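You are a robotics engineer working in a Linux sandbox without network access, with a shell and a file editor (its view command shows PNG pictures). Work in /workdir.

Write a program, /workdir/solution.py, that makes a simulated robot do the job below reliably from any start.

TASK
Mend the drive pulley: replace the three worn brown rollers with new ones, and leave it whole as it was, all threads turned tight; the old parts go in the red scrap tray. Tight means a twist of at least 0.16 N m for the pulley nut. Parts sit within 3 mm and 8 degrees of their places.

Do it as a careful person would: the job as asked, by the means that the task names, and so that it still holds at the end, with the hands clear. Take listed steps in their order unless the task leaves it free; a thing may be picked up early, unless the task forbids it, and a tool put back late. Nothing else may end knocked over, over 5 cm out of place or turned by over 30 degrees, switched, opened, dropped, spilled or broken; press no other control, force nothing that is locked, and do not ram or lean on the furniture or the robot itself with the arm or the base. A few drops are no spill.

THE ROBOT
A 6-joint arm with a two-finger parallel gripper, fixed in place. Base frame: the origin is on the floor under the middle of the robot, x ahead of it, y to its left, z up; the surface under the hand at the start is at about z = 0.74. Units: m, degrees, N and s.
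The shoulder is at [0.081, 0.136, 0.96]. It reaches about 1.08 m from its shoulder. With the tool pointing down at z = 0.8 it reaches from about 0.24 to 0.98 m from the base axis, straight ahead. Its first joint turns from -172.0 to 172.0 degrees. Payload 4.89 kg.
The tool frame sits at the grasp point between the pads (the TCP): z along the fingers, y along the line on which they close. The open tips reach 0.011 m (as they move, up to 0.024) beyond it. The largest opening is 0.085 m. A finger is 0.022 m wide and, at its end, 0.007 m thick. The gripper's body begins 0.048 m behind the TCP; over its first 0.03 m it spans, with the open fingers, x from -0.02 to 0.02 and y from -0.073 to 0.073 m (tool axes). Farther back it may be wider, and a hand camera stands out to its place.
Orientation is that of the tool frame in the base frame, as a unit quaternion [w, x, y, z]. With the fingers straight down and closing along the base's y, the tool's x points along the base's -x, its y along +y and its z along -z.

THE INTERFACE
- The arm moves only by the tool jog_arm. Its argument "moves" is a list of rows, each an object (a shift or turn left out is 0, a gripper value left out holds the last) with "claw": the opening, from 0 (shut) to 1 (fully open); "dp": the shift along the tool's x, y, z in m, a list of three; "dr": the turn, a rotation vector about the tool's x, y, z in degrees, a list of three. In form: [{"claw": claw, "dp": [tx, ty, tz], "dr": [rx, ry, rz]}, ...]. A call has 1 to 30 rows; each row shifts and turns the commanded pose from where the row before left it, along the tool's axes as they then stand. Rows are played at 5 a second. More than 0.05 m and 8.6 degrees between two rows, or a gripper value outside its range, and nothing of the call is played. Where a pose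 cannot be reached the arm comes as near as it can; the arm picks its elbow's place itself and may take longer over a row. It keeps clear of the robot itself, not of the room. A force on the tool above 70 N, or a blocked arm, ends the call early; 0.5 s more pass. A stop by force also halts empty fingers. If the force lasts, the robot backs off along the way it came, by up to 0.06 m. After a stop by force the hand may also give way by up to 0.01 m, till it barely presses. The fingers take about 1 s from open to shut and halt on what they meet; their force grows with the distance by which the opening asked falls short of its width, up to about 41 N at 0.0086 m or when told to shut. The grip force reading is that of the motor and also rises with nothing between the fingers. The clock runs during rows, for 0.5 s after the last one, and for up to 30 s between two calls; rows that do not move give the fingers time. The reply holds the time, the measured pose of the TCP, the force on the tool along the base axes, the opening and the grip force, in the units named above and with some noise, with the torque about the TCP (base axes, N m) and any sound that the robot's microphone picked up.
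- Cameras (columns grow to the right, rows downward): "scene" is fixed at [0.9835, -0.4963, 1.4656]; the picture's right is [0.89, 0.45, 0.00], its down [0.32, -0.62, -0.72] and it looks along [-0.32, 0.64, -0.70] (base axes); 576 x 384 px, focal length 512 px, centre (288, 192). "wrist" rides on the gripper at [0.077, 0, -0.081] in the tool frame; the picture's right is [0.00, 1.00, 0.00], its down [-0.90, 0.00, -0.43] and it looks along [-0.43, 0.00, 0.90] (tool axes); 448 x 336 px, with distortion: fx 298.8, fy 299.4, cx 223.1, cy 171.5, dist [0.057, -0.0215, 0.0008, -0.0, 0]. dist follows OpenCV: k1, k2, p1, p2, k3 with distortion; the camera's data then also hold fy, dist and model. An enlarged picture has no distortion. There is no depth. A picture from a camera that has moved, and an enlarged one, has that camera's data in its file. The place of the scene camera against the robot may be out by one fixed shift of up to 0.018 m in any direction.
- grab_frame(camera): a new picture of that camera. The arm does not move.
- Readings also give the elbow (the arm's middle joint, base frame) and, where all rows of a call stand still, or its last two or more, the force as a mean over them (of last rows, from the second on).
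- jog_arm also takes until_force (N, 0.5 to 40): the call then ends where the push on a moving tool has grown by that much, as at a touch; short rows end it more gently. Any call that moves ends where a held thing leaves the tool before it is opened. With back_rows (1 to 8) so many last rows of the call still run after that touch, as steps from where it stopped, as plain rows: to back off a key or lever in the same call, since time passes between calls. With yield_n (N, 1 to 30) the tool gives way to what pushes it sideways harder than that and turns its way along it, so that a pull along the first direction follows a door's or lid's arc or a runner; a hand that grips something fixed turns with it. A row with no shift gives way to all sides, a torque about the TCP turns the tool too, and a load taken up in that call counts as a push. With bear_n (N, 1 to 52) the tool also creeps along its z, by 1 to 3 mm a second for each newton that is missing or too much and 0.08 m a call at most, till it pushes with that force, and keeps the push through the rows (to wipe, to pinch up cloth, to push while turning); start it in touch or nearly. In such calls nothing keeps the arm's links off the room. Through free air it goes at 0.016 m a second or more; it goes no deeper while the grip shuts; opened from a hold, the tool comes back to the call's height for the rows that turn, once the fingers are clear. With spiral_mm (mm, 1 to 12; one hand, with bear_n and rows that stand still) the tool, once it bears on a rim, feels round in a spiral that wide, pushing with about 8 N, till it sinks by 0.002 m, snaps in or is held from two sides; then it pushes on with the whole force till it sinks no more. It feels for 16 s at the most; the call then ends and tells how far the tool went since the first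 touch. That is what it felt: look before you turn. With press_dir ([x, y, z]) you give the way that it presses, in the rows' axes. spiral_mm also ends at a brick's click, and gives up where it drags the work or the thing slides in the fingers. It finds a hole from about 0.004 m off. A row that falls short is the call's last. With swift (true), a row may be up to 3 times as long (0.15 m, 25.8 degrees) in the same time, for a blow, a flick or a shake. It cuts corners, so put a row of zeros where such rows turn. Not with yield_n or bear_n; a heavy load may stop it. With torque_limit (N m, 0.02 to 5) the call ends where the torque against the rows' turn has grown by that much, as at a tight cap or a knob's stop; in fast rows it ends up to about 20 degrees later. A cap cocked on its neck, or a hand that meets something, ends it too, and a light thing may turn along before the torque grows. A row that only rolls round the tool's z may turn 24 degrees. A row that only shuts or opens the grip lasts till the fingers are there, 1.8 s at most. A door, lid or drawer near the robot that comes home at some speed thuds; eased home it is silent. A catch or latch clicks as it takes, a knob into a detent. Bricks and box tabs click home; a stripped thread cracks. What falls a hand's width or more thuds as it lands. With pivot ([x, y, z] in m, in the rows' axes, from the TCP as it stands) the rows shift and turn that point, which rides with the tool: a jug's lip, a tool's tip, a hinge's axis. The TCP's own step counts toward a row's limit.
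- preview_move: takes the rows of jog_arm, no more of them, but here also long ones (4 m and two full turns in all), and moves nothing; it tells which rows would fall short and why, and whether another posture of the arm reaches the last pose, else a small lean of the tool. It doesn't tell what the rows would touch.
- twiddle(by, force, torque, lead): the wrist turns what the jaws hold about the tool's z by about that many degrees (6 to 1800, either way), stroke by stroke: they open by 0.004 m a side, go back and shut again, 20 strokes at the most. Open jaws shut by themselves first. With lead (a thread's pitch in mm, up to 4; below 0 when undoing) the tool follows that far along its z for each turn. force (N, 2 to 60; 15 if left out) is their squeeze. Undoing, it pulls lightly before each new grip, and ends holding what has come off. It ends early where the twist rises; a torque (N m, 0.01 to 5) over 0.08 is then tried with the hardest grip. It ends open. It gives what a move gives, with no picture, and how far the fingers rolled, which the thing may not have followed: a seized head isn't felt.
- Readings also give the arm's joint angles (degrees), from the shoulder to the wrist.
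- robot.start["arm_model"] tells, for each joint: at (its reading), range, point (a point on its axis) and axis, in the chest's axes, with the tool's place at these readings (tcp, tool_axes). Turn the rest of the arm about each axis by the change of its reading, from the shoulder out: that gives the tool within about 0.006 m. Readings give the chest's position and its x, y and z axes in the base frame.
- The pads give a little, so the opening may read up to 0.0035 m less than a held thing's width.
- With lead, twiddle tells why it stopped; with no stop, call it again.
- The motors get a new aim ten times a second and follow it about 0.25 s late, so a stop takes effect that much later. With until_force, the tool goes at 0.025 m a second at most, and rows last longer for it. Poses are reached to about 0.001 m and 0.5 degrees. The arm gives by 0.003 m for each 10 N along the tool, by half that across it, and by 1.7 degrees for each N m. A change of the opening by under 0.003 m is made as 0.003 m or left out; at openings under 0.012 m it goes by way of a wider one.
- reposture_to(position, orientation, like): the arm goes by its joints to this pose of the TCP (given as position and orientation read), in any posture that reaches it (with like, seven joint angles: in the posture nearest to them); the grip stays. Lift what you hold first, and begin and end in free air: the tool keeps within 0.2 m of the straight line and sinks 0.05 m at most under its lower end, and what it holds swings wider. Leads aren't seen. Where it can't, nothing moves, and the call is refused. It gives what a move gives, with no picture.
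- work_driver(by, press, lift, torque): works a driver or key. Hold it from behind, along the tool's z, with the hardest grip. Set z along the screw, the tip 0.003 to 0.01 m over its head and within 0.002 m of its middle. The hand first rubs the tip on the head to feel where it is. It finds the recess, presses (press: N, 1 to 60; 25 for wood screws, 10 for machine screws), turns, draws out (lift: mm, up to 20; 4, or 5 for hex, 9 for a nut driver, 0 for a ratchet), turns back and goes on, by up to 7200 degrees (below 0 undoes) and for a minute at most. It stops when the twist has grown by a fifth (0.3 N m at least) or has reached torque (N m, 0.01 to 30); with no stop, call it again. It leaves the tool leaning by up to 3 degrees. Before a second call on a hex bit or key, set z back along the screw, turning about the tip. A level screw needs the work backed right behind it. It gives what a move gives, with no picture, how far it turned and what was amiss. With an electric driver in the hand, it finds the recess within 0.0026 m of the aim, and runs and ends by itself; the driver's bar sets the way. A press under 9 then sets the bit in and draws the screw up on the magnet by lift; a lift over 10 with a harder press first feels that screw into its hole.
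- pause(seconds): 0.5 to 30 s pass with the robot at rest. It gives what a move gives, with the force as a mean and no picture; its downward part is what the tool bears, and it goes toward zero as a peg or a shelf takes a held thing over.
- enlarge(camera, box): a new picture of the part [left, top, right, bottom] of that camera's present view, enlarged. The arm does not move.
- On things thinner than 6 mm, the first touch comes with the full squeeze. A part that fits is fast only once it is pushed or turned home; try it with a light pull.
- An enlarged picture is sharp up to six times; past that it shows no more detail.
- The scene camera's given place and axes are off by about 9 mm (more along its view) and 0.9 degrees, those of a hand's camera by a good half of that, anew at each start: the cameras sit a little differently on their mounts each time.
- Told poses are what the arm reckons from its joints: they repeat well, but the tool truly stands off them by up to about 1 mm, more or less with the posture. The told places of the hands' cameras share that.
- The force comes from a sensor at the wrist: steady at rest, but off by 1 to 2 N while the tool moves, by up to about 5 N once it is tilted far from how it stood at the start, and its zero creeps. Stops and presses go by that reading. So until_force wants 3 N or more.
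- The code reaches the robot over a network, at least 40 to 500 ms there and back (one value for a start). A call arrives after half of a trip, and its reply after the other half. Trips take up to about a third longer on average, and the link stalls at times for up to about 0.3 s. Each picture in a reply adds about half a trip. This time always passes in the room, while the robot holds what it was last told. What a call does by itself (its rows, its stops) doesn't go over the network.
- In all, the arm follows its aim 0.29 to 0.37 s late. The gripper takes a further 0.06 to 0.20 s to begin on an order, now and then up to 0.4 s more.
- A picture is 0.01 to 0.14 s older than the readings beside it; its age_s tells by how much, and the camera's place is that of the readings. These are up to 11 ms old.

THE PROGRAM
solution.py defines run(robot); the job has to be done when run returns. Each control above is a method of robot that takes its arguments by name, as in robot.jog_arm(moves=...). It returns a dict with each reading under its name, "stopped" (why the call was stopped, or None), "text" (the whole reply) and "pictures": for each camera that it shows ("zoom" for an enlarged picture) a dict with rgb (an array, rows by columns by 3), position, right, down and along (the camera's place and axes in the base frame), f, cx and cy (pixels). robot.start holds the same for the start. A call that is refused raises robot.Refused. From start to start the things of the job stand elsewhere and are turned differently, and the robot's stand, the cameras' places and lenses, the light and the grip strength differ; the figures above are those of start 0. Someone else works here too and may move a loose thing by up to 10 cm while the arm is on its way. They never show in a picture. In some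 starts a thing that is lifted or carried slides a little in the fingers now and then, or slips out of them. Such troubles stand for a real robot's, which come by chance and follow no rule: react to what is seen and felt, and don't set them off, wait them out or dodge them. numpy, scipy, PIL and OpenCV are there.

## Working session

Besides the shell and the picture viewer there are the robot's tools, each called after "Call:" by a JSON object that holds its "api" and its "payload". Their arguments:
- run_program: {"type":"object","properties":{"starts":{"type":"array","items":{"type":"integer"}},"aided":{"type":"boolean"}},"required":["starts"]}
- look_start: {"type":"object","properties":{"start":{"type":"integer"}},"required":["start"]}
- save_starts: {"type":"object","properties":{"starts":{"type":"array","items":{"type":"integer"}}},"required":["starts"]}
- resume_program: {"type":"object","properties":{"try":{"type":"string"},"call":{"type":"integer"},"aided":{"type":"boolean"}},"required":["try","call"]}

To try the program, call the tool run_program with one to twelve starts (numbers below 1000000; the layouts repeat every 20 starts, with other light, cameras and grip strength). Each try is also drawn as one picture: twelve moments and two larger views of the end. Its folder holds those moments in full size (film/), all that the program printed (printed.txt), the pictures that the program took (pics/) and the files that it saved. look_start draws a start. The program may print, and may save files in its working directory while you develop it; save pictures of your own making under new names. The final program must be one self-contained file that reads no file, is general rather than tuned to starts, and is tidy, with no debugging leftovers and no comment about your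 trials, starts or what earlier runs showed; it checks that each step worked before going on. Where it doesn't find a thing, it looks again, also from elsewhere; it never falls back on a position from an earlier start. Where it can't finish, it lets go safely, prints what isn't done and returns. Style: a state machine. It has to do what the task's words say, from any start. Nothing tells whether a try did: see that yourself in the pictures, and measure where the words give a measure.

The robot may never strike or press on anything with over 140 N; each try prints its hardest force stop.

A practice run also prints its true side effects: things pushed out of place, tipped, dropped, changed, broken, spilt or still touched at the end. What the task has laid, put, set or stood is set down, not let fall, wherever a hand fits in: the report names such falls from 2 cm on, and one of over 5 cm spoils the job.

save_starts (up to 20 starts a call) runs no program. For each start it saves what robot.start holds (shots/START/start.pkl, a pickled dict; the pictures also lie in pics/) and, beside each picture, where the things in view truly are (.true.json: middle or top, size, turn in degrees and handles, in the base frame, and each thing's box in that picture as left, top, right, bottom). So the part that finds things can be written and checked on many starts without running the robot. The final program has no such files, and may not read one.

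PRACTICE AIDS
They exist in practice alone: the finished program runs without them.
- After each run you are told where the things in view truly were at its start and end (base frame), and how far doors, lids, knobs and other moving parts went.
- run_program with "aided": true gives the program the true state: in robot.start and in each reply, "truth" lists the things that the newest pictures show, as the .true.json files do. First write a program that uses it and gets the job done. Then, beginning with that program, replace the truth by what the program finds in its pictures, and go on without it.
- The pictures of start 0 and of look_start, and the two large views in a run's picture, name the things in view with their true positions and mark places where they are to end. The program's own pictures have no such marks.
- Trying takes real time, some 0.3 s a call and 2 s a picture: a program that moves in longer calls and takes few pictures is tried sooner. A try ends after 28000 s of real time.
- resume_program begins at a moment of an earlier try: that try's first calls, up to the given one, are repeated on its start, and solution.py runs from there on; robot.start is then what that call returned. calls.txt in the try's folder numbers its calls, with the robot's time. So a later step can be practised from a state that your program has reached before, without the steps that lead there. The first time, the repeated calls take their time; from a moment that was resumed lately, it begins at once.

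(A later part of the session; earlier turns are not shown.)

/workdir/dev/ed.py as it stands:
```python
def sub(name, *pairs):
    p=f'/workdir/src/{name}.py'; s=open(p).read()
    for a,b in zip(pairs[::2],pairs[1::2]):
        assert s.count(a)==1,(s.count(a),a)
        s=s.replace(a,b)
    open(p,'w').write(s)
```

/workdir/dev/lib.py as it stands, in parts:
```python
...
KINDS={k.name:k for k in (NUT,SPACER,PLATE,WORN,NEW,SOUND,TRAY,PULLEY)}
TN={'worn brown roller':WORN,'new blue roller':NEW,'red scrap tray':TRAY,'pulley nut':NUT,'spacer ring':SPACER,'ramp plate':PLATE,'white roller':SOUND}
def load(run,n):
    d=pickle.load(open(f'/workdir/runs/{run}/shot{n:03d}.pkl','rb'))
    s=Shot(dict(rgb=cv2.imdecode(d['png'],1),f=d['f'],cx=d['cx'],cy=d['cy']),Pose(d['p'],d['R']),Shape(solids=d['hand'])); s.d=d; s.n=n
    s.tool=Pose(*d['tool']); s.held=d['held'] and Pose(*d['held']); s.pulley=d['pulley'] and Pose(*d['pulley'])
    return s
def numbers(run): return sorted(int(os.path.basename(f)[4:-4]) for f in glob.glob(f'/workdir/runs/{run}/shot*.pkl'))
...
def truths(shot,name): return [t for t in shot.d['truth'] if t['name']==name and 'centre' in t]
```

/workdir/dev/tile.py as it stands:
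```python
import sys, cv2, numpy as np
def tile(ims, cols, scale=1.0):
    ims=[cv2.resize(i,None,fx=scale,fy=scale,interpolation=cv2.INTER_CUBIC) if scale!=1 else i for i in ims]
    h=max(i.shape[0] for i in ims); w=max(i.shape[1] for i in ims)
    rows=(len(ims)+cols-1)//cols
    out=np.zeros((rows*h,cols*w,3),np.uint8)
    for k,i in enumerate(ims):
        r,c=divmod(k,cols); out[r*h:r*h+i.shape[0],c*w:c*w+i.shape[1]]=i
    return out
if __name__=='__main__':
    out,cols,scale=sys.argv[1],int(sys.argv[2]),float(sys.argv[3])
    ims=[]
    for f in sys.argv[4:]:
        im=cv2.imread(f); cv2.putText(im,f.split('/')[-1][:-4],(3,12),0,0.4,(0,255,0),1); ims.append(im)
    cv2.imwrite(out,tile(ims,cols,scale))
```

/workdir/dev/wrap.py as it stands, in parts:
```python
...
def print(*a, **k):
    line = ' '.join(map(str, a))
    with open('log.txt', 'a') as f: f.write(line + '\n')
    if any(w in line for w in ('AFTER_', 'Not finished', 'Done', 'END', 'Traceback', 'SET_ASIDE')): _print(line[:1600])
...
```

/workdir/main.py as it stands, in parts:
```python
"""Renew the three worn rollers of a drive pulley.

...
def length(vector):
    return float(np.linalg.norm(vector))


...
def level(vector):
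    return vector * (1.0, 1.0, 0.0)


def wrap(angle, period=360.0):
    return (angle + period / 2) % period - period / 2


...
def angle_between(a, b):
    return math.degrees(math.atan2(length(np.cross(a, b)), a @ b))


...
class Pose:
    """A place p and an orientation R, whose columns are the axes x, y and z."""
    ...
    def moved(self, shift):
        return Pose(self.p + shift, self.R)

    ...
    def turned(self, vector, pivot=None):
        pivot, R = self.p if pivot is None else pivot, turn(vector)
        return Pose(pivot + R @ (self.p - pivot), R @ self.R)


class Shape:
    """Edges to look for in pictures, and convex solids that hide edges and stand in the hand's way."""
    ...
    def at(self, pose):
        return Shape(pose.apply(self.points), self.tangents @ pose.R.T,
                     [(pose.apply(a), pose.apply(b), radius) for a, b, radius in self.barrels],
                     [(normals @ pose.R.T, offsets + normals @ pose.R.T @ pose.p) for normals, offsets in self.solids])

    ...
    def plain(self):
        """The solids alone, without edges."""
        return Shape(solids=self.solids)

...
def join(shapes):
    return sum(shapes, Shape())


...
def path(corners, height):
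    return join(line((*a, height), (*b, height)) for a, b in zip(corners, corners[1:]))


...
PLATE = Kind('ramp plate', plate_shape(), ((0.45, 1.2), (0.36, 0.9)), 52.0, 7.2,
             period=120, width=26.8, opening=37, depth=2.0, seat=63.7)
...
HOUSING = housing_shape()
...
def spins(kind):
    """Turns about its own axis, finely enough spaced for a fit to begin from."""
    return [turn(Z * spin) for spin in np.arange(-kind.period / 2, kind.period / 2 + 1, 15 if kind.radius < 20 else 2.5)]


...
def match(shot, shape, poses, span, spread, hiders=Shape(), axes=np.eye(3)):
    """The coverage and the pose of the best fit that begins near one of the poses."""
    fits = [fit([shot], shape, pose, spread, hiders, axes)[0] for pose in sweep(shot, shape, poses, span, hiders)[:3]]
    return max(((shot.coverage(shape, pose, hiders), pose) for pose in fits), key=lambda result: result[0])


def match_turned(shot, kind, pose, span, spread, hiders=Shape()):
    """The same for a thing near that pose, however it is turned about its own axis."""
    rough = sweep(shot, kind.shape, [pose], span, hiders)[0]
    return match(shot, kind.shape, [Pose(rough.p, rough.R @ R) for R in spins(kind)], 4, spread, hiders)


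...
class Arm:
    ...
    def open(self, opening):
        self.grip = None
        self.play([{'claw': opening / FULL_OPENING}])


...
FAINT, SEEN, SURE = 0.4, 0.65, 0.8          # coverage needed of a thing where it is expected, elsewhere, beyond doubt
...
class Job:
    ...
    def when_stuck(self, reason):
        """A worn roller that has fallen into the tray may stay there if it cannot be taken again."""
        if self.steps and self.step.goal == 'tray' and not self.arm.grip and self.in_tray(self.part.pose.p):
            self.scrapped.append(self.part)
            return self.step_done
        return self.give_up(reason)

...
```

```bash
cd /workdir; f(){ awk -v a="$2" '$0~a{p=1} p' runs/$1/log.txt | grep -v "^      c" | grep -v "cov 0.[0-5]" | grep -v "LOCATE\|APPROACH" | sed 's/ d\[[^]]*\]//; s/worn roller//; s/to the tray//' | cut -c1-125 | head -$3; }; f 025_start38 "c132 AFTER_SLIP" 42; echo; f 025_start17 "c120 AFTER_SLIP" 48
```

```text
229s c132 AFTER_SLIP   w 0.0 z 910.8 roll -20 F 0.3 T -0.02
    s134  cov 0.73 at[114.1 -758.0 786.0] yaw -75.4 axis[-0.97 -0.25 -0.00] err[12.1 52.0 0.0] yaw -135 tilt 90
    s134  cov 0.89 at[94.6 -780.0 786.0] yaw -15.4 axis[-0.27 -0.96 -0.00] err[-7.4 30.0 0.0] yaw -135 tilt 90
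    s135  cov 0.81 at[103.3 -804.9 797.2] yaw -45.0 axis[-0.71 0.71 -0.03] err[1.3 5.1 11.2] yaw -135 tilt 90
    s135  cov 0.82 at[103.2 -804.7 797.6] yaw -44.4 axis[-0.71 0.70 -0.06] err[1.2 5.3 11.6] yaw -135 tilt 90
    s137  cov 0.97 at[105.7 -805.8 794.8] yaw -44.0 axis[-0.72 0.70 -0.04] err[3.7 4.2 8.8] yaw -135 tilt 90
    joint at[103.1 -808.7 788.3] yaw -45.0 axis[-0.72 0.69 -0.02] err[1.1 1.3 2.3] yaw -135 tilt 90 cov[0.76 0.96]
234s c137 GRASP   w 17.7 z 859.8 roll 37 F 0.5 T 0.0
    feel left None off[0.4 -0.2 0.2] F 0.9
241s c141 CARRY   w 15.2 z 811.1 roll 37 F 0.9 T 0.0
    s144 scrap tray cov 1.00 at[33.8 -919.9 752.8] yaw 59.9 axis[0.00 -0.00 1.00] err[-0.2 -0.9 -1.2] yaw -120 tilt 0
249s c145 SET_DOWN   w 15.2 z 804.9 roll 22 F 0.5 T 0.0
    feel left 2.2 off[-0.4 0.2 2.2] F 1.1
253s c147 RELEASE   w 15.2 z 779.0 roll 22 F 1.1 T -0.01
    s150  cov 0.81 at[62.8 -904.0 754.0] yaw 97.2 axis[-0.86 0.51 0.01] err[0.8 0.0 0.0] yaw -120 tilt 90
259s c153 GRASP   w 18.0 z 860.4 roll 39 F 0.6 T -0.02
    feel left None off[0.5 -0.2 -0.1] F 0.1
    s160  cov 0.61 at[100.3 -810.2 786.0] yaw 45.3 axis[0.71 -0.70 -0.00] no truth
270s c160 GRASP   w 18.0 z 860.5 roll 37 F -0.1 T -0.01
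    feel left None off[0.1 -0.1 0.3] F 0.5
    s167  cov 0.82 at[101.1 -811.5 786.0] yaw 43.1 axis[0.68 -0.73 -0.00] no truth
280s c167 GRASP   w 18.0 z 859.7 roll 38 F 0.0 T 0.0
    feel left 9.0 off[0.3 0.7 9.0] F 0.7
    s172  cov 0.71 at[99.6 -813.3 786.0] yaw 43.6 axis[0.69 -0.72 -0.00] no truth
286s c172 GRASP   w 18.0 z 860.0 roll 40 F 0.0 T -0.01
    feel left 12.8 off[0.4 0.2 12.8] F 0.6
    s177  cov 1.00 at[94.2 -818.6 786.0] yaw 45.2 axis[0.71 -0.70 -0.00] no truth
292s c177 GRASP   w 18.0 z 859.3 roll 40 F 0.2 T -0.01
    feel left 10.6 off[-0.6 0.7 10.6] F 0.0
    s183  cov 0.98 at[93.5 -818.7 786.0] yaw 43.9 axis[0.69 -0.72 -0.00] no truth
299s c183 GRASP   w 18.0 z 859.8 roll 37 F -0.1 T -0.02
    feel left 12.9 off[-0.1 -0.0 12.9] F 0.5
    s188  cov 1.00 at[92.2 -820.3 786.0] yaw 45.0 axis[0.71 -0.71 -0.00] no truth
306s c188 GRASP   w 18.0 z 860.7 roll 39 F -0.1 T 0.0
    feel left 10.4 off[-1.1 -0.1 10.4] F 0.1
    s193  cov 1.00 at[92.2 -820.2 786.0] yaw 44.5 axis[0.70 -0.71 -0.00] no truth
312s c193 GRASP   w 18.0 z 859.6 roll 38 F 0.2 T -0.01
    feel left 12.4 off[-0.7 -0.5 12.4] F 0.1
    s198  cov 1.00 at[93.8 -819.1 786.0] yaw 44.6 axis[0.70 -0.71 -0.00] no truth
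318s c198 GRASP   w 18.0 z 859.7 roll 39 F 0.3 T -0.01
    feel left 11.3 off[-1.0 0.1 11.3] F -0.1
    s203  cov 1.00 at[93.9 -818.7 786.0] yaw 44.2 axis[0.70 -0.72 -0.00] no truth

226s c120 AFTER_SLIP   w 0.0 z 891.0 roll 10 F -0.1 T 0.02
    s126  cov 0.88 at[694.6 -550.6 785.8] yaw 89.8 axis[1.00 -0.00 0.00] err[-0.4 0.4 -0.2] yaw -90 tilt 90
    s127  cov 0.81 at[692.9 -549.4 794.1] yaw -179.2 axis[1.00 0.02 -0.03] err[-2.1 1.6 8.1] yaw -90 tilt 90
    s127  cov 0.84 at[693.4 -549.7 792.3] yaw -179.3 axis[1.00 0.02 -0.01] err[-1.6 1.3 6.3] yaw -90 tilt 90
    s127  cov 0.83 at[696.4 -550.3 788.4] yaw -0.2 axis[0.96 0.04 0.28] err[1.4 0.7 2.4] yaw -90 tilt 90
    s127  cov 0.88 at[696.8 -550.6 786.5] yaw -0.1 axis[0.96 0.04 0.28] err[1.8 0.4 0.5] yaw -90 tilt 90
    s130  cov 0.82 at[662.9 -687.7 747.2] yaw -0.0 axis[-0.00 -0.00 1.00] err[-1.1 -0.7 0.2] yaw -97 tilt 0
    s130  cov 0.82 at[663.0 -687.7 747.0] yaw 0.0 axis[-0.00 -0.01 1.00] err[-1.0 -0.7 -0.0] yaw -97 tilt 0
    s132  cov 0.84 at[662.9 -687.5 747.0] yaw 0.0 axis[-0.00 -0.01 1.00] err[-1.1 -0.5 -0.0] yaw -97 tilt 0
    s134  cov 0.94 at[663.4 -687.5 747.1] yaw 0.2 axis[0.01 -0.03 1.00] err[-0.6 -0.5 0.1] yaw -97 tilt 0
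    joint at[663.2 -687.3 747.3] yaw 0.1 axis[0.02 -0.03 1.00] err[-0.8 -0.3 0.3] yaw -97 tilt 0 cov[0.87 0.95]
242s c134 GRASP   w 28.4 z 794.8 roll 3 F 0.3 T 0.1
    feel left None off[-0.6 -0.2 -0.3] F 0.0
248s c137 CARRY   w 20.1 z 767.6 roll 3 F 0.6 T 0.08
255s c139 SET_DOWN   w 20.1 z 787.1 roll 65 F -0.5 T 0.01
    feel left -1.2 off[1.1 1.2 -0.0] F -0.3
260s c141 RELEASE   w 20.1 z 767.6 roll 67 F -0.3 T -0.02
    s146  cov 0.64 at[801.0 -332.9 751.7] yaw -40.4 axis[-0.49 -0.82 0.30] err[-1.0 -0.9 1.7] yaw 150 tilt 90
    s147  cov 0.92 at[802.0 -331.2 749.7] yaw -119.9 axis[0.50 0.87 -0.04] err[0.0 0.8 -0.3] yaw 150 tilt 90
    s147  cov 0.93 at[802.1 -331.1 750.2] yaw -119.9 axis[0.50 0.87 -0.05] err[0.1 0.9 0.2] yaw 150 tilt 90
    s149  cov 1.00 at[801.5 -331.6 750.3] yaw -120.1 axis[0.50 0.86 -0.02] err[-0.5 0.4 0.3] yaw 150 tilt 90
    joint at[802.0 -331.2 749.9] yaw -119.9 axis[0.50 0.87 -0.04] err[0.0 0.8 -0.1] yaw 150 tilt 90 cov[0.93 0.53]
    s152  cov 1.00 at[801.7 -332.2 750.2] yaw -119.9 axis[0.50 0.87 -0.05] err[-0.3 -0.2 0.2] yaw 150 tilt 90
    s154  cov 0.93 at[801.3 -332.2 750.7] yaw -122.0 axis[0.53 0.84 -0.07] err[-0.7 -0.2 0.7] yaw 150 tilt 90
    joint at[801.6 -332.4 749.9] yaw -120.1 axis[0.52 0.85 -0.07] err[-0.4 -0.4 -0.1] yaw 150 tilt 90 cov[0.79 0.90]
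276s c154 GRASP   w 18.5 z 803.6 roll -2 F 0.4 T 0.01
    feel left None off[0.5 -0.1 0.2] F 0.0
282s c157 CARRY   w 15.5 z 772.9 roll -1 F 0.3 T 0.0
    s160 scrap tray cov 0.91 at[764.5 -681.1 753.1] yaw 74.9 axis[0.00 -0.00 1.00] err[0.5 -1.1 -0.9] yaw -105 tilt 0
292s c161 SET_DOWN   w 15.5 z 803.8 roll 9 F 0.5 T 0.04
    feel left 0.6 off[0.2 0.3 0.6] F 1.0
297s c163 RELEASE   w 15.5 z 777.2 roll 9 F 1.0 T 0.04
    s166  cov 1.00 at[755.8 -644.6 753.8] yaw -67.9 axis[0.87 0.49 -0.02] err[-0.2 -0.6 -0.2] yaw 120 tilt 90
    s169  cov 1.00 at[668.1 -504.8 785.8] yaw -30.0 axis[-0.50 -0.87 0.00] err[0.1 -0.8 -0.2] yaw 150 tilt 90
303s c169 GRASP   w 18.2 z 859.9 roll -19 F 0.6 T 0.02
    feel left None off[-0.4 0.4 0.5] F 0.5
310s c172 CARRY   w 14.9 z 809.0 roll -19 F 0.4 T 0.03
    s175 scrap tray cov 0.96 at[764.0 -680.6 753.1] yaw 74.7 axis[0.00 -0.00 1.00] err[-0.0 -0.6 -0.9] yaw -105 tilt 0
319s c176 SET_DOWN   w 14.9 z 802.1 roll 40 F 0.2 T 0.06
    feel left -0.1 off[-0.2 -0.5 0.1] F 0.8
324s c178 RELEASE   w 14.9 z 775.9 roll 39 F 0.8 T 0.04
    s181  cov 0.99 at[745.9 -675.5 753.8] yaw -90.5 axis[-1.00 0.02 0.02] err[-1.1 0.5 -0.2] yaw 90 tilt 90
    s184  cov 1.00 at[694.6 -550.2 785.8] yaw 90.2 axis[1.00 0.00 -0.00] err[-0.4 0.8 -0.2] yaw -90 tilt 90
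330s c184 GRASP   w 18.2 z 860.6 roll 40 F 0.5 T 0.0
    feel left None off[-0.2 -0.3 0.3] F 0.3
337s c187 CARRY   w 14.9 z 808.8 roll 40 F 0.3 T 0.03
    s190 scrap tray cov 0.97 at[764.1 -680.7 753.1] yaw 74.7 axis[0.00 -0.00 1.00] err[0.1 0.3 -0.9] yaw -105 tilt 0
349s c193 AFTER_SLIP   w 0.0 z 906.0 roll -143 F 0.5 T 0.13
```

```bash
cd /workdir; f(){ awk -v a="$2" '$0~a{p=1} p' runs/$1/log.txt | grep -v "^      c" | grep -v "cov 0.[0-5]" | grep -v "APPROACH" | sed 's/ d\[[^]]*\]//; s/worn roller//; s/to the tray//' | cut -c1-125 | head -$3; }; f 025_start17 "c193 AFTER_SLIP" 44; echo; f 025_start1 "c150 AFTER_SLIP" 60 | grep -v "^    s"
```

```text
349s c193 AFTER_SLIP   w 0.0 z 906.0 roll -143 F 0.5 T 0.13
349s c193 LOCATE   w 0.0 z 906.0 roll -143 F 0.5 T 0.13
    s196  cov 0.83 at[771.5 -734.5 750.4] yaw 30.8 axis[0.86 0.51 0.00] err[1.5 -1.5 -3.6] yaw 122 tilt 90
    s196  cov 0.93 at[770.2 -733.5 753.5] yaw 33.1 axis[0.84 0.55 0.02] err[0.2 -0.5 -0.5] yaw 122 tilt 90
    s198  cov 1.00 at[769.5 -733.1 753.7] yaw 30.6 axis[0.85 0.53 0.00] err[-0.5 -0.1 -0.3] yaw 122 tilt 90
    joint at[769.9 -733.7 753.3] yaw -140.4 axis[0.85 0.53 -0.00] err[-0.1 -0.7 -0.7] yaw 122 tilt 90 cov[0.86 1.00]
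356s c198 GRASP   w 18.2 z 799.8 roll 3 F 0.5 T 0.09
    feel left 12.4 off[-3.0 4.5 11.2] F 0.0
361s c201 LOCATE   w 18.2 z 799.2 roll 4 F 0.1 T 0.08
    s204  cov 0.89 at[770.9 -734.4 753.3] yaw -138.7 axis[0.83 0.56 -0.00] err[-0.1 -0.4 -0.7] yaw 122 tilt 90
    s206  cov 1.00 at[770.3 -734.8 753.9] yaw -147.4 axis[0.85 0.53 -0.01] err[-0.7 -0.8 -0.1] yaw 122 tilt 90
    joint at[769.5 -733.4 754.9] yaw -147.6 axis[0.85 0.53 -0.01] err[-1.5 0.6 0.9] yaw 122 tilt 90 cov[0.92 0.99]
367s c206 GRASP   w 17.5 z 799.2 roll 3 F 0.1 T 0.09
    feel left 9.5 off[-2.2 4.4 8.2] F 0.2
374s c211 LOCATE   w 18.2 z 801.1 roll 5 F 0.2 T 0.06
    s214  cov 0.92 at[770.6 -734.7 754.9] yaw -145.9 axis[0.83 0.55 -0.01] err[-0.4 1.3 0.9] yaw 123 tilt 90
    s216  cov 0.97 at[770.1 -734.3 754.8] yaw -148.2 axis[0.85 0.52 -0.02] err[-0.9 1.7 0.8] yaw 123 tilt 90
    joint at[770.7 -735.2 754.3] yaw -146.7 axis[0.85 0.52 -0.02] err[-0.3 0.8 0.3] yaw 123 tilt 90 cov[0.85 0.99]
380s c216 GRASP   w 18.2 z 801.5 roll 3 F 0.0 T 0.06
    feel left 9.3 off[-2.1 3.9 8.2] F -0.1
388s c221 LOCATE   w 18.2 z 799.9 roll 5 F 0.5 T 0.06
    s224  cov 0.92 at[771.8 -738.1 754.3] yaw -144.4 axis[0.83 0.56 -0.02] err[-0.2 -0.1 0.3] yaw 124 tilt 90
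391s c224 LOCATE new roller to the pulley w 85.1 z 876.0 roll 4 F 0.0 T 0.0
    s227 new roller cov 0.96 at[785.5 -461.4 750.1] yaw -86.5 axis[-0.07 1.00 -0.03] err[0.5 -0.4 -5.9] yaw -176 tilt 90
    s227 new roller cov 0.95 at[785.5 -461.4 750.3] yaw -86.4 axis[-0.07 1.00 -0.03] err[0.5 -0.4 -5.7] yaw -176 tilt 90
    s229 new roller cov 0.90 at[785.2 -461.5 750.3] yaw -87.3 axis[-0.05 1.00 -0.03] err[0.2 -0.5 -5.7] yaw -176 tilt 90
    s231 new roller cov 0.99 at[784.9 -460.5 754.4] yaw 95.3 axis[-0.09 1.00 0.03] err[-0.1 0.5 -1.6] yaw -176 tilt 90
    joint at[784.4 -460.6 755.5] yaw 95.6 axis[-0.09 1.00 0.03] err[-0.6 0.4 -0.5] yaw -176 tilt 90 cov[0.86 0.99]
405s c231 GRASP new roller to the pulley w 23.8 z 802.6 roll -44 F 1.2 T 0.02
    feel left None off[0.5 -0.9 0.7] F 0.3
412s c235 CARRY new roller to the pulley w 14.9 z 779.0 roll -47 F 0.6 T 0.02
416s c237 ALIGN new roller to the pulley w 14.9 z 836.9 roll -76 F 0.3 T 0.01
    s238 new roller cov 0.67 at[722.2 -505.1 813.3] yaw -120.5 axis[-0.49 0.87 -0.00] err[0.2 -0.1 -0.7] yaw -133 tilt 90
416s c238 FIT_IN new roller to the pulley w 14.9 z 836.9 roll -76 F 0.3 T 0.01
    feel left -0.5 off[0.2 -0.3 -0.5] F 0.8
421s c240 RELEASE new roller to the pulley w 14.9 z 809.0 roll -77 F 0.8 T 0.01
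    s243 new roller cov 1.00 at[722.5 -504.7 785.8] yaw -42.6 axis[-0.50 0.87 -0.02] err[-0.5 -0.7 -0.2] yaw -150 tilt 90
424s c243 LOCATE new roller to the pulley w 20.1 z 859.7 roll -77 F -0.4 T 0.0
    s246 new roller cov 0.93 at[788.7 -505.2 749.8] yaw -86.5 axis[-0.06 1.00 -0.02] err[0.7 -0.2 -6.2] yaw -176 tilt 90
    s246 new roller cov 0.95 at[788.7 -505.2 749.7] yaw -86.5 axis[-0.06 1.00 -0.02] err[0.7 -0.2 -6.3] yaw -176 tilt 90
    s248 new roller cov 0.79 at[788.0 -504.8 749.7] yaw -85.2 axis[-0.09 1.00 -0.02] err[0.0 0.2 -6.3] yaw -176 tilt 90
    s249 new roller cov 0.96 at[787.8 -504.8 752.5] yaw 94.0 axis[-0.07 1.00 0.01] err[-0.2 0.2 -3.5] yaw -176 tilt 90
    s249 new roller cov 0.92 at[787.7 -504.8 753.8] yaw 94.0 axis[-0.07 1.00 0.01] err[-0.3 0.2 -2.2] yaw -176 tilt 90
    s251 new roller cov 1.00 at[787.4 -505.3 755.8] yaw -86.1 axis[-0.07 1.00 -0.02] err[-0.6 -0.3 -0.2] yaw -176 tilt 90

253s c150 AFTER_SLIP   w 0.0 z 876.3 roll 7 F 0.6 T 0.02
253s c150 LOCATE   w 0.0 z 876.3 roll 7 F 0.6 T 0.02
    joint at[697.1 -673.8 751.6] yaw 0.0 axis[0.01 -0.01 1.00] err[-0.9 0.2 0.6] yaw 123 tilt 0 cov[0.81 0.76]
257s c155 GRASP   w 29.3 z 794.6 roll -26 F -0.2 T 0.05
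    feel left None off[0.0 -0.2 -0.1] F 0.7
271s c160 LOCATE   w 29.3 z 799.1 roll 37 F -0.1 T 0.02
    joint at[698.8 -674.6 751.1] yaw -0.1 axis[0.02 -0.03 1.00] err[-0.2 0.4 0.1] yaw 124 tilt 0 cov[0.78 0.82]
277s c166 GRASP   w 28.8 z 799.2 roll 5 F 0.6 T 0.02
    feel left 14.4 off[-2.9 5.2 13.1] F 0.3
281s c169 LOCATE   w 28.8 z 798.4 roll 5 F 0.6 T 0.02
    joint at[702.5 -677.5 748.1] yaw -0.1 axis[-0.01 -0.03 1.00] err[0.5 -1.5 -2.9] yaw 125 tilt 0 cov[0.91 0.31]
287s c174 LOCATE   w 29.7 z 798.3 roll -59 F -0.7 T 0.05
    joint at[703.8 -678.0 744.5] yaw 0.2 axis[0.08 0.04 1.00] err[1.8 -2.0 -6.5] yaw 125 tilt 0 cov[0.74 0.33]
295s c181 LOCATE   w 29.3 z 797.9 roll -59 F -0.7 T 0.04
    joint at[703.4 -677.0 746.7] yaw 0.4 axis[-0.05 -0.03 1.00] err[1.4 -1.0 -4.3] yaw 125 tilt 0 cov[0.85 0.27]
300s c186 LOCATE   w 29.3 z 798.7 roll -59 F -0.8 T 0.04
    joint at[703.5 -677.2 746.0] yaw 0.7 axis[-0.03 -0.02 1.00] err[1.5 -1.2 -5.0] yaw 125 tilt 0 cov[0.83 0.41]
307s c193 LOCATE   w 29.3 z 798.3 roll -60 F -0.7 T 0.03
    joint at[701.6 -676.0 751.5] yaw 0.9 axis[-0.03 -0.04 1.00] err[-0.4 -0.0 0.5] yaw 125 tilt 0 cov[0.62 0.89]
315s c200 GRASP   w 28.8 z 799.3 roll 38 F 0.7 T 0.02
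    feel left None off[-0.1 0.3 -0.9] F 0.9
327s c205 LOCATE   w 29.7 z 798.8 roll 37 F 1.3 T -0.01
```

```bash
cd /workdir; awk '/c155 GRASP/{p=1} p' runs/025_start1/log.txt | head -9 | cut -c1-170; grep -n -A22 "c314 \|c305 " runs/025_start1/log.txt | grep "feel\|ALIGN\|plate cov\|FIT" | cut -c1-170;  grep "ramp plate" runs/025_start1/log.txt | tail -42 | head -22 | cut -c1-150
```

```text
257s c155 GRASP worn roller to the tray w 29.3 z 794.6 roll -26 F -0.2 T 0.05
      c156 t260.5 jog11 p[697.2 -655.4 790.4] j7 37.2 F[-0.3 0.4 0.4] Tz 0.0 w 29.3 
      c157 t262.8 jog8 p[697.1 -664.5 772.0] j7 36.8 F[0.0 0.0 0.7] Tz -0.03 w 29.3 
    feel left None off[0.0 -0.2 -0.1] F 0.7
      c158 t268.4 jog1 p[697.1 -664.5 772.2] j7 36.7 F[0.3 -0.1 1.3] Tz -0.03 w 22.4 
      c159 t269.7 jog1 p[697.1 -664.5 772.2] j7 36.8 F[0.0 0.3 1.0] Tz -0.02 w 29.7 
      c160 t270.6 jog1 p[696.4 -651.3 799.1] j7 37.3 F[-1.1 -0.2 -0.1] Tz 0.02 w 29.3 
271s c160 LOCATE worn roller to the tray w 29.3 z 799.1 roll 37 F -0.1 T 0.02
      c161 t271.8 jog2 p[697.3 -652.1 875.8] j7 37.3 F[-0.1 0.1 0.8] Tz -0.03 w 29.3 
476:483s c305 FIT_IN ramp plate to the pulley w 27.9 z 870.7 roll 9 F -1.5 T 0.01
479-    feel left 9.3 off[0.1 -0.1 9.3] F 1.2
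482-    feel left 8.9 off[-0.2 0.2 8.9] F 1.3
485-    feel left 9.0 off[0.2 -0.6 9.0] F 0.4
488-    feel left 9.0 off[-0.0 -0.6 9.0] F 0.8
491-    feel left 9.0 off[-0.0 0.5 9.0] F 1.1
494-    feel left 9.1 off[0.1 -0.9 9.1] F -1.1
497-    feel left 8.8 off[0.0 1.0 8.8] F 0.2
507-    s326 ramp plate cov 0.11 at[632.9 -454.6 747.4] d[-1.6 -4.4 -0.0] yaw 59.0 axis[0.00 -0.00 1.00] err[66.9 -148.6 0.4] yaw 62 tilt 0
510-    s331 ramp plate cov 0.98 at[566.3 -306.0 746.8] d[1.0 2.6 -0.3] yaw -58.8 axis[-0.00 0.00 1.00] err[0.3 -0.0 -0.2] yaw 62 tilt 0
511-    s331 ramp plate cov 0.98 at[566.3 -306.0 746.8] d[-0.1 0.0 -0.1] yaw -58.8 axis[-0.01 0.01 1.00] err[0.3 0.0 -0.2] yaw 62 tilt 0
160s c90 LOCATE ramp plate to the mat w 30.8 z 796.1 roll 0 F -0.4 T -0.01
160s c90 APPROACH ramp plate to the mat w 30.8 z 796.1 roll 0 F -0.4 T -0.01
    s93 ramp plate cov 0.94 at[645.2 -519.9 803.6] d[-0.0 -0.0 0.0] yaw 29.7 axis[-0.00 -0.00 1.00] err[0.2 0.1 -0.4] yaw -90 tilt 0
164s c93 GRASP ramp plate to the mat w 36.7 z 859.6 roll 9 F 0.1 T 0.01
170s c96 CARRY ramp plate to the mat w 27.9 z 824.7 roll 9 F 0.0 T -0.01
174s c98 SET_DOWN ramp plate to the mat w 27.9 z 796.7 roll -14 F -2.0 T 0.0
178s c100 RELEASE ramp plate to the mat w 27.9 z 768.5 roll -13 F -1.7 T 0.01
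    s103 ramp plate cov 0.93 at[630.8 -358.2 747.2] d[0.1 0.2 -0.0] yaw 59.8 axis[0.00 0.00 1.00] err[0.8 0.8 0.2] yaw -60 tilt 0
466s c295 LOCATE ramp plate to the pulley w 85.1 z 899.7 roll 38 F 0.0 T 0.0
    s297 ramp plate cov 0.98 at[631.3 -358.1 747.2] d[0.2 -0.0 -0.0] yaw 59.9 axis[0.00 0.00 1.00] err[1.3 0.9 0.2] yaw -60 tilt 0
469s c297 APPROACH ramp plate to the pulley w 85.1 z 936.4 roll 38 F 0.2 T -0.01
    s299 ramp plate cov 0.92 at[631.1 -358.5 746.8] d[-0.3 -0.4 -0.5] yaw 59.9 axis[-0.00 0.00 1.00] err[1.1 0.5 -0.2] yaw -60 tilt 0
473s c299 GRASP ramp plate to the pulley w 37.6 z 798.2 roll -13 F 0.0 T 0.0
478s c302 CARRY ramp plate to the pulley w 27.9 z 768.1 roll -13 F 0.9 T 0.01
483s c304 ALIGN ramp plate to the pulley w 27.9 z 870.7 roll 9 F -1.5 T 0.01
    s305 ramp plate cov 0.51 at[644.5 -518.5 849.1] d[-0.7 1.5 -0.2] yaw 29.1 axis[0.00 0.00 1.00] err[-0.5 0.5 2.1] yaw -86 tilt 0
    s305 ramp plate cov 0.74 at[645.0 -519.8 846.9] d[-0.1 0.3 -2.3] yaw 29.2 axis[0.00 0.00 1.00] err[0.0 -0.8 -0.1] yaw -86 tilt 0
483s c305 FIT_IN ramp plate to the pulley w 27.9 z 870.7 roll 9 F -1.5 T 0.01
503s c320 SET_ASIDE ramp plate to the pulley w 27.9 z 841.6 roll 8 F -1.7 T -0.01
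503s c320 CARRY ramp plate to the pulley w 27.9 z 841.6 roll 8 F -1.7 T -0.01
508s c324 AFTER_SLIP ramp plate to the pulley w 0.0 z 877.5 roll -1 F 0.2 T 0.0
508s c324 LOCATE ramp plate to the pulley w 0.0 z 877.5 roll -1 F 0.2 T 0.0
```

```bash
cd /workdir/dev; cat > t_y.py <<'E'
from lib import *
for d in sorted(glob.glob('/workdir/runs/01[2456]_*')+glob.glob('/workdir/runs/02[015]_*')):
    run=os.path.basename(d); out=[]
    for n in numbers(run):
        D=pickle.load(open(f'{d}/shot{n:03d}.pkl','rb'))
        if D['state']!='align' or not D['held']: continue
        tool=Pose(*D['tool']); e=tool*Pose(*D['held']); name=D['step'].split(' to ')[0]
        T=[t for t in D['truth'] if TN.get(t['name']) and TN[t['name']].name==name and 'centre' in t]
        if not T: continue
        t=min(T,key=lambda t:length(np.array(t['centre'])*1e3-e.p)); dd=(np.array(t['centre'])*1e3-e.p)@tool.R; k=KINDS[name]
        dy=wrap(t['yaw']-e.yaw,k.period) if k.period else 0
        if length(dd)>2.2 or abs(dy)>2 or abs(t['tilt']-90*k.rolls)>2: out.append(f"{n} {name[:6]} {dd.round(1)} yaw {dy:.1f} tilt {t['tilt']}")
    if out and run!='020_start15': print(run,'; '.join(out))
E
python3 t_y.py
```

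```text
016_start9 212 new ro [ 1.9  0.  -5.2] yaw 0.0 tilt 91; 244 spacer [-0.1 -0.3 -2.3] yaw 0.0 tilt 1; 267 pulley [ 0.5 -0.8 -3.1] yaw -0.2 tilt 2
020_start10 205 new ro [ 1.3  0.4 -1.9] yaw 0.0 tilt 88; 243 spacer [ 1.  -0.3 -2.1] yaw 0.0 tilt 2
021_start0 179 new ro [ 1.3 -0.5 -1.7] yaw 0.0 tilt 89
021_start16 184 new ro [ 0.8 -0.7  2. ] yaw 0.0 tilt 90
021_start17 331 new ro [-2.7  1.2  8.6] yaw 0.0 tilt 96
025_start1 305 ramp p [1.  0.4 2.2] yaw 4.5 tilt 0
025_start17 310 new ro [ 0.5  0.9 -0.2] yaw 0.0 tilt 86
```

```bash
cd /workdir/dev; python3 - <<'E'
from ed import sub
sub('c_vision', "def match_turned(shot, kind, pose, span, spread, hiders=Shape()):", "def match_turned(shot, kind, pose, span, spread, hiders=Shape(), axes=np.eye(3)):",
    "for R in spins(kind)], 4, spread, hiders)", "for R in spins(kind)], min(span, 4), spread, hiders, axes)")
E
cat > t_y.py <<'E'
from lib import *
from multiprocessing import Pool
def old(shot,kind,expected,hiders,tool):
    coverage, pose = match(shot, kind.shape, [expected], 1, (0.7, 0.4, 0.3, 0.3, 0.5, 2), hiders, tool.R)
    if (coverage < SURE or length(pose.p - expected.p) > 1.5):
        slid = [expected.moved(tool.z * slide) for slide in (0, 2, 4, 6)]
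        other = match(shot, kind.shape, slid, 6, (4, 0.5, 3, 1, 10, 5), hiders, tool.R)
        coverage, pose = other if other[0] > coverage else (coverage, pose)
    return coverage,pose
def new(shot,kind,expected,hiders,tool):
    coverage, pose = match(shot, kind.shape, [expected], 1, (0.7, 0.4, 0.3, 0.3, 0.5, 2), hiders, tool.R)
    for slide in 0,3,6:
        other = match_turned(shot, kind, expected.moved(tool.z * slide), 6, (4, 0.5, 3, 1, 10, 5), hiders, tool.R)
        if other[0] > coverage + 0.04: coverage, pose = other
    return coverage,pose
def one(d):
    cv2.setNumThreads(1); run=os.path.basename(d); out=[]; rng=np.random.default_rng(len(run)+int(run[:3])); seen=set()
    for n in numbers(run):
        D=pickle.load(open(f'{d}/shot{n:03d}.pkl','rb'))
        name=D['step'].split(' to ')[0]
        if D['state']!='align' or 'roller' in name or name in seen: continue
        seen.add(name); s=load(run,n); k=KINDS[name]; tool=s.tool; e=tool*s.held
        hid=join([HOUSING.at(s.pulley)]+[KINDS[q].shape.at(Pose(*p)) for q,p in D['parts'] if p and q!=name]).plain()
        t=truths(s,name)[0]; T=np.array(t['centre'])*1e3
        ref=old(s,k,e,hid,tool)[1] if run!='025_start1' or k is not PLATE else new(s,k,e,hid,tool)[1]
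        for j in range(3):
            E=e if j==0 else ref.moved(tool.x*rng.uniform(-3,3)-tool.z*rng.uniform(0,5)).turned(tool.y*rng.uniform(-3,3)*(j==2)).turned(Z*rng.uniform(-6,6))
            for nm,f in (('old',old),('new',new)):
                c,p=f(s,k,E,hid,tool); out.append((name,min(j,1),nm,c,length(level(p.p-ref.p)),abs(p.p[2]-ref.p[2]),abs(wrap(p.yaw-t['yaw'],k.period)) if k.period else 0,angle_between(p.z,ref.z)))
    return out
runs=sorted(glob.glob('/workdir/runs/016_*')+glob.glob('/workdir/runs/02[015]_*'))
with Pool(2) as p: R=sum(p.map(one,runs),[])
for name in ('ramp plate','spacer ring','pulley nut'):
  for j in (0,1):
    for nm in ('old','new'):
        A=np.array([r[3:] for r in R if r[:3]==(name,j,nm)]); print(name,j,nm,len(A),'cov',np.percentile(A[:,0],[0,50]).round(2),*[f'{l} {np.percentile(A[:,i+1],[50,90,100]).round(1)}' for i,l in enumerate(('xy','z','yaw','tilt'))])
E
time OMP_NUM_THREADS=1 python3 t_y.py
```

```text
ramp plate 0 old 15 cov [0.74 0.94] xy [0.  0.  0.1] z [0.  0.  0.1] yaw [0.3 0.6 4.8] tilt [0.  0.  0.1]
ramp plate 0 new 15 cov [0.89 0.94] xy [0. 0. 0.] z [0. 0. 0.] yaw [0.3 0.6 0.7] tilt [0. 0. 0.]
ramp plate 1 old 30 cov [0.67 0.77] xy [0.1 0.2 0.4] z [0.1 0.3 0.5] yaw [3.6 4.6 4.8] tilt [0.1 0.2 0.4]
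ramp plate 1 new 30 cov [0.89 0.93] xy [0.1 0.3 0.4] z [0.1 0.3 0.5] yaw [0.3 0.6 0.7] tilt [0.1 0.2 0.3]
spacer ring 0 old 14 cov [0.85 0.95] xy [0. 0. 0.] z [0. 0. 0.] yaw [0. 0. 0.] tilt [0. 0. 0.]
spacer ring 0 new 14 cov [0.93 0.97] xy [0.  0.5 0.8] z [0.  1.  1.4] yaw [0. 0. 0.] tilt [0.  0.1 1.1]
spacer ring 1 old 28 cov [0.81 0.97] xy [0.4 0.7 1.3] z [0.7 1.3 2.3] yaw [0. 0. 0.] tilt [0.3 2.4 3.6]
spacer ring 1 new 28 cov [0.92 0.98] xy [0.4 0.7 1.3] z [0.7 1.3 1.6] yaw [0. 0. 0.] tilt [0.3 2.5 3.6]
pulley nut 0 old 14 cov [0.93 0.98] xy [0. 0. 0.] z [0. 0. 0.] yaw [0.4 0.7 0.9] tilt [0. 0. 0.]
pulley nut 0 new 14 cov [0.93 0.98] xy [0. 0. 0.] z [0. 0. 0.] yaw [0.4 0.7 0.9] tilt [0. 0. 0.]
pulley nut 1 old 28 cov [0.8  0.98] xy [1.1 2.  3.4] z [1.3 2.6 3.9] yaw [0.4 1.  1.2] tilt [1.  2.5 3.5]
pulley nut 1 new 28 cov [0.91 0.96] xy [1.1 2.  2.6] z [1.2 2.6 3.1] yaw [0.4 0.7 1.2] tilt [1.3 2.  2.4]
real	2m56.760s
user	4m50.875s
sys	0m4.122s
```

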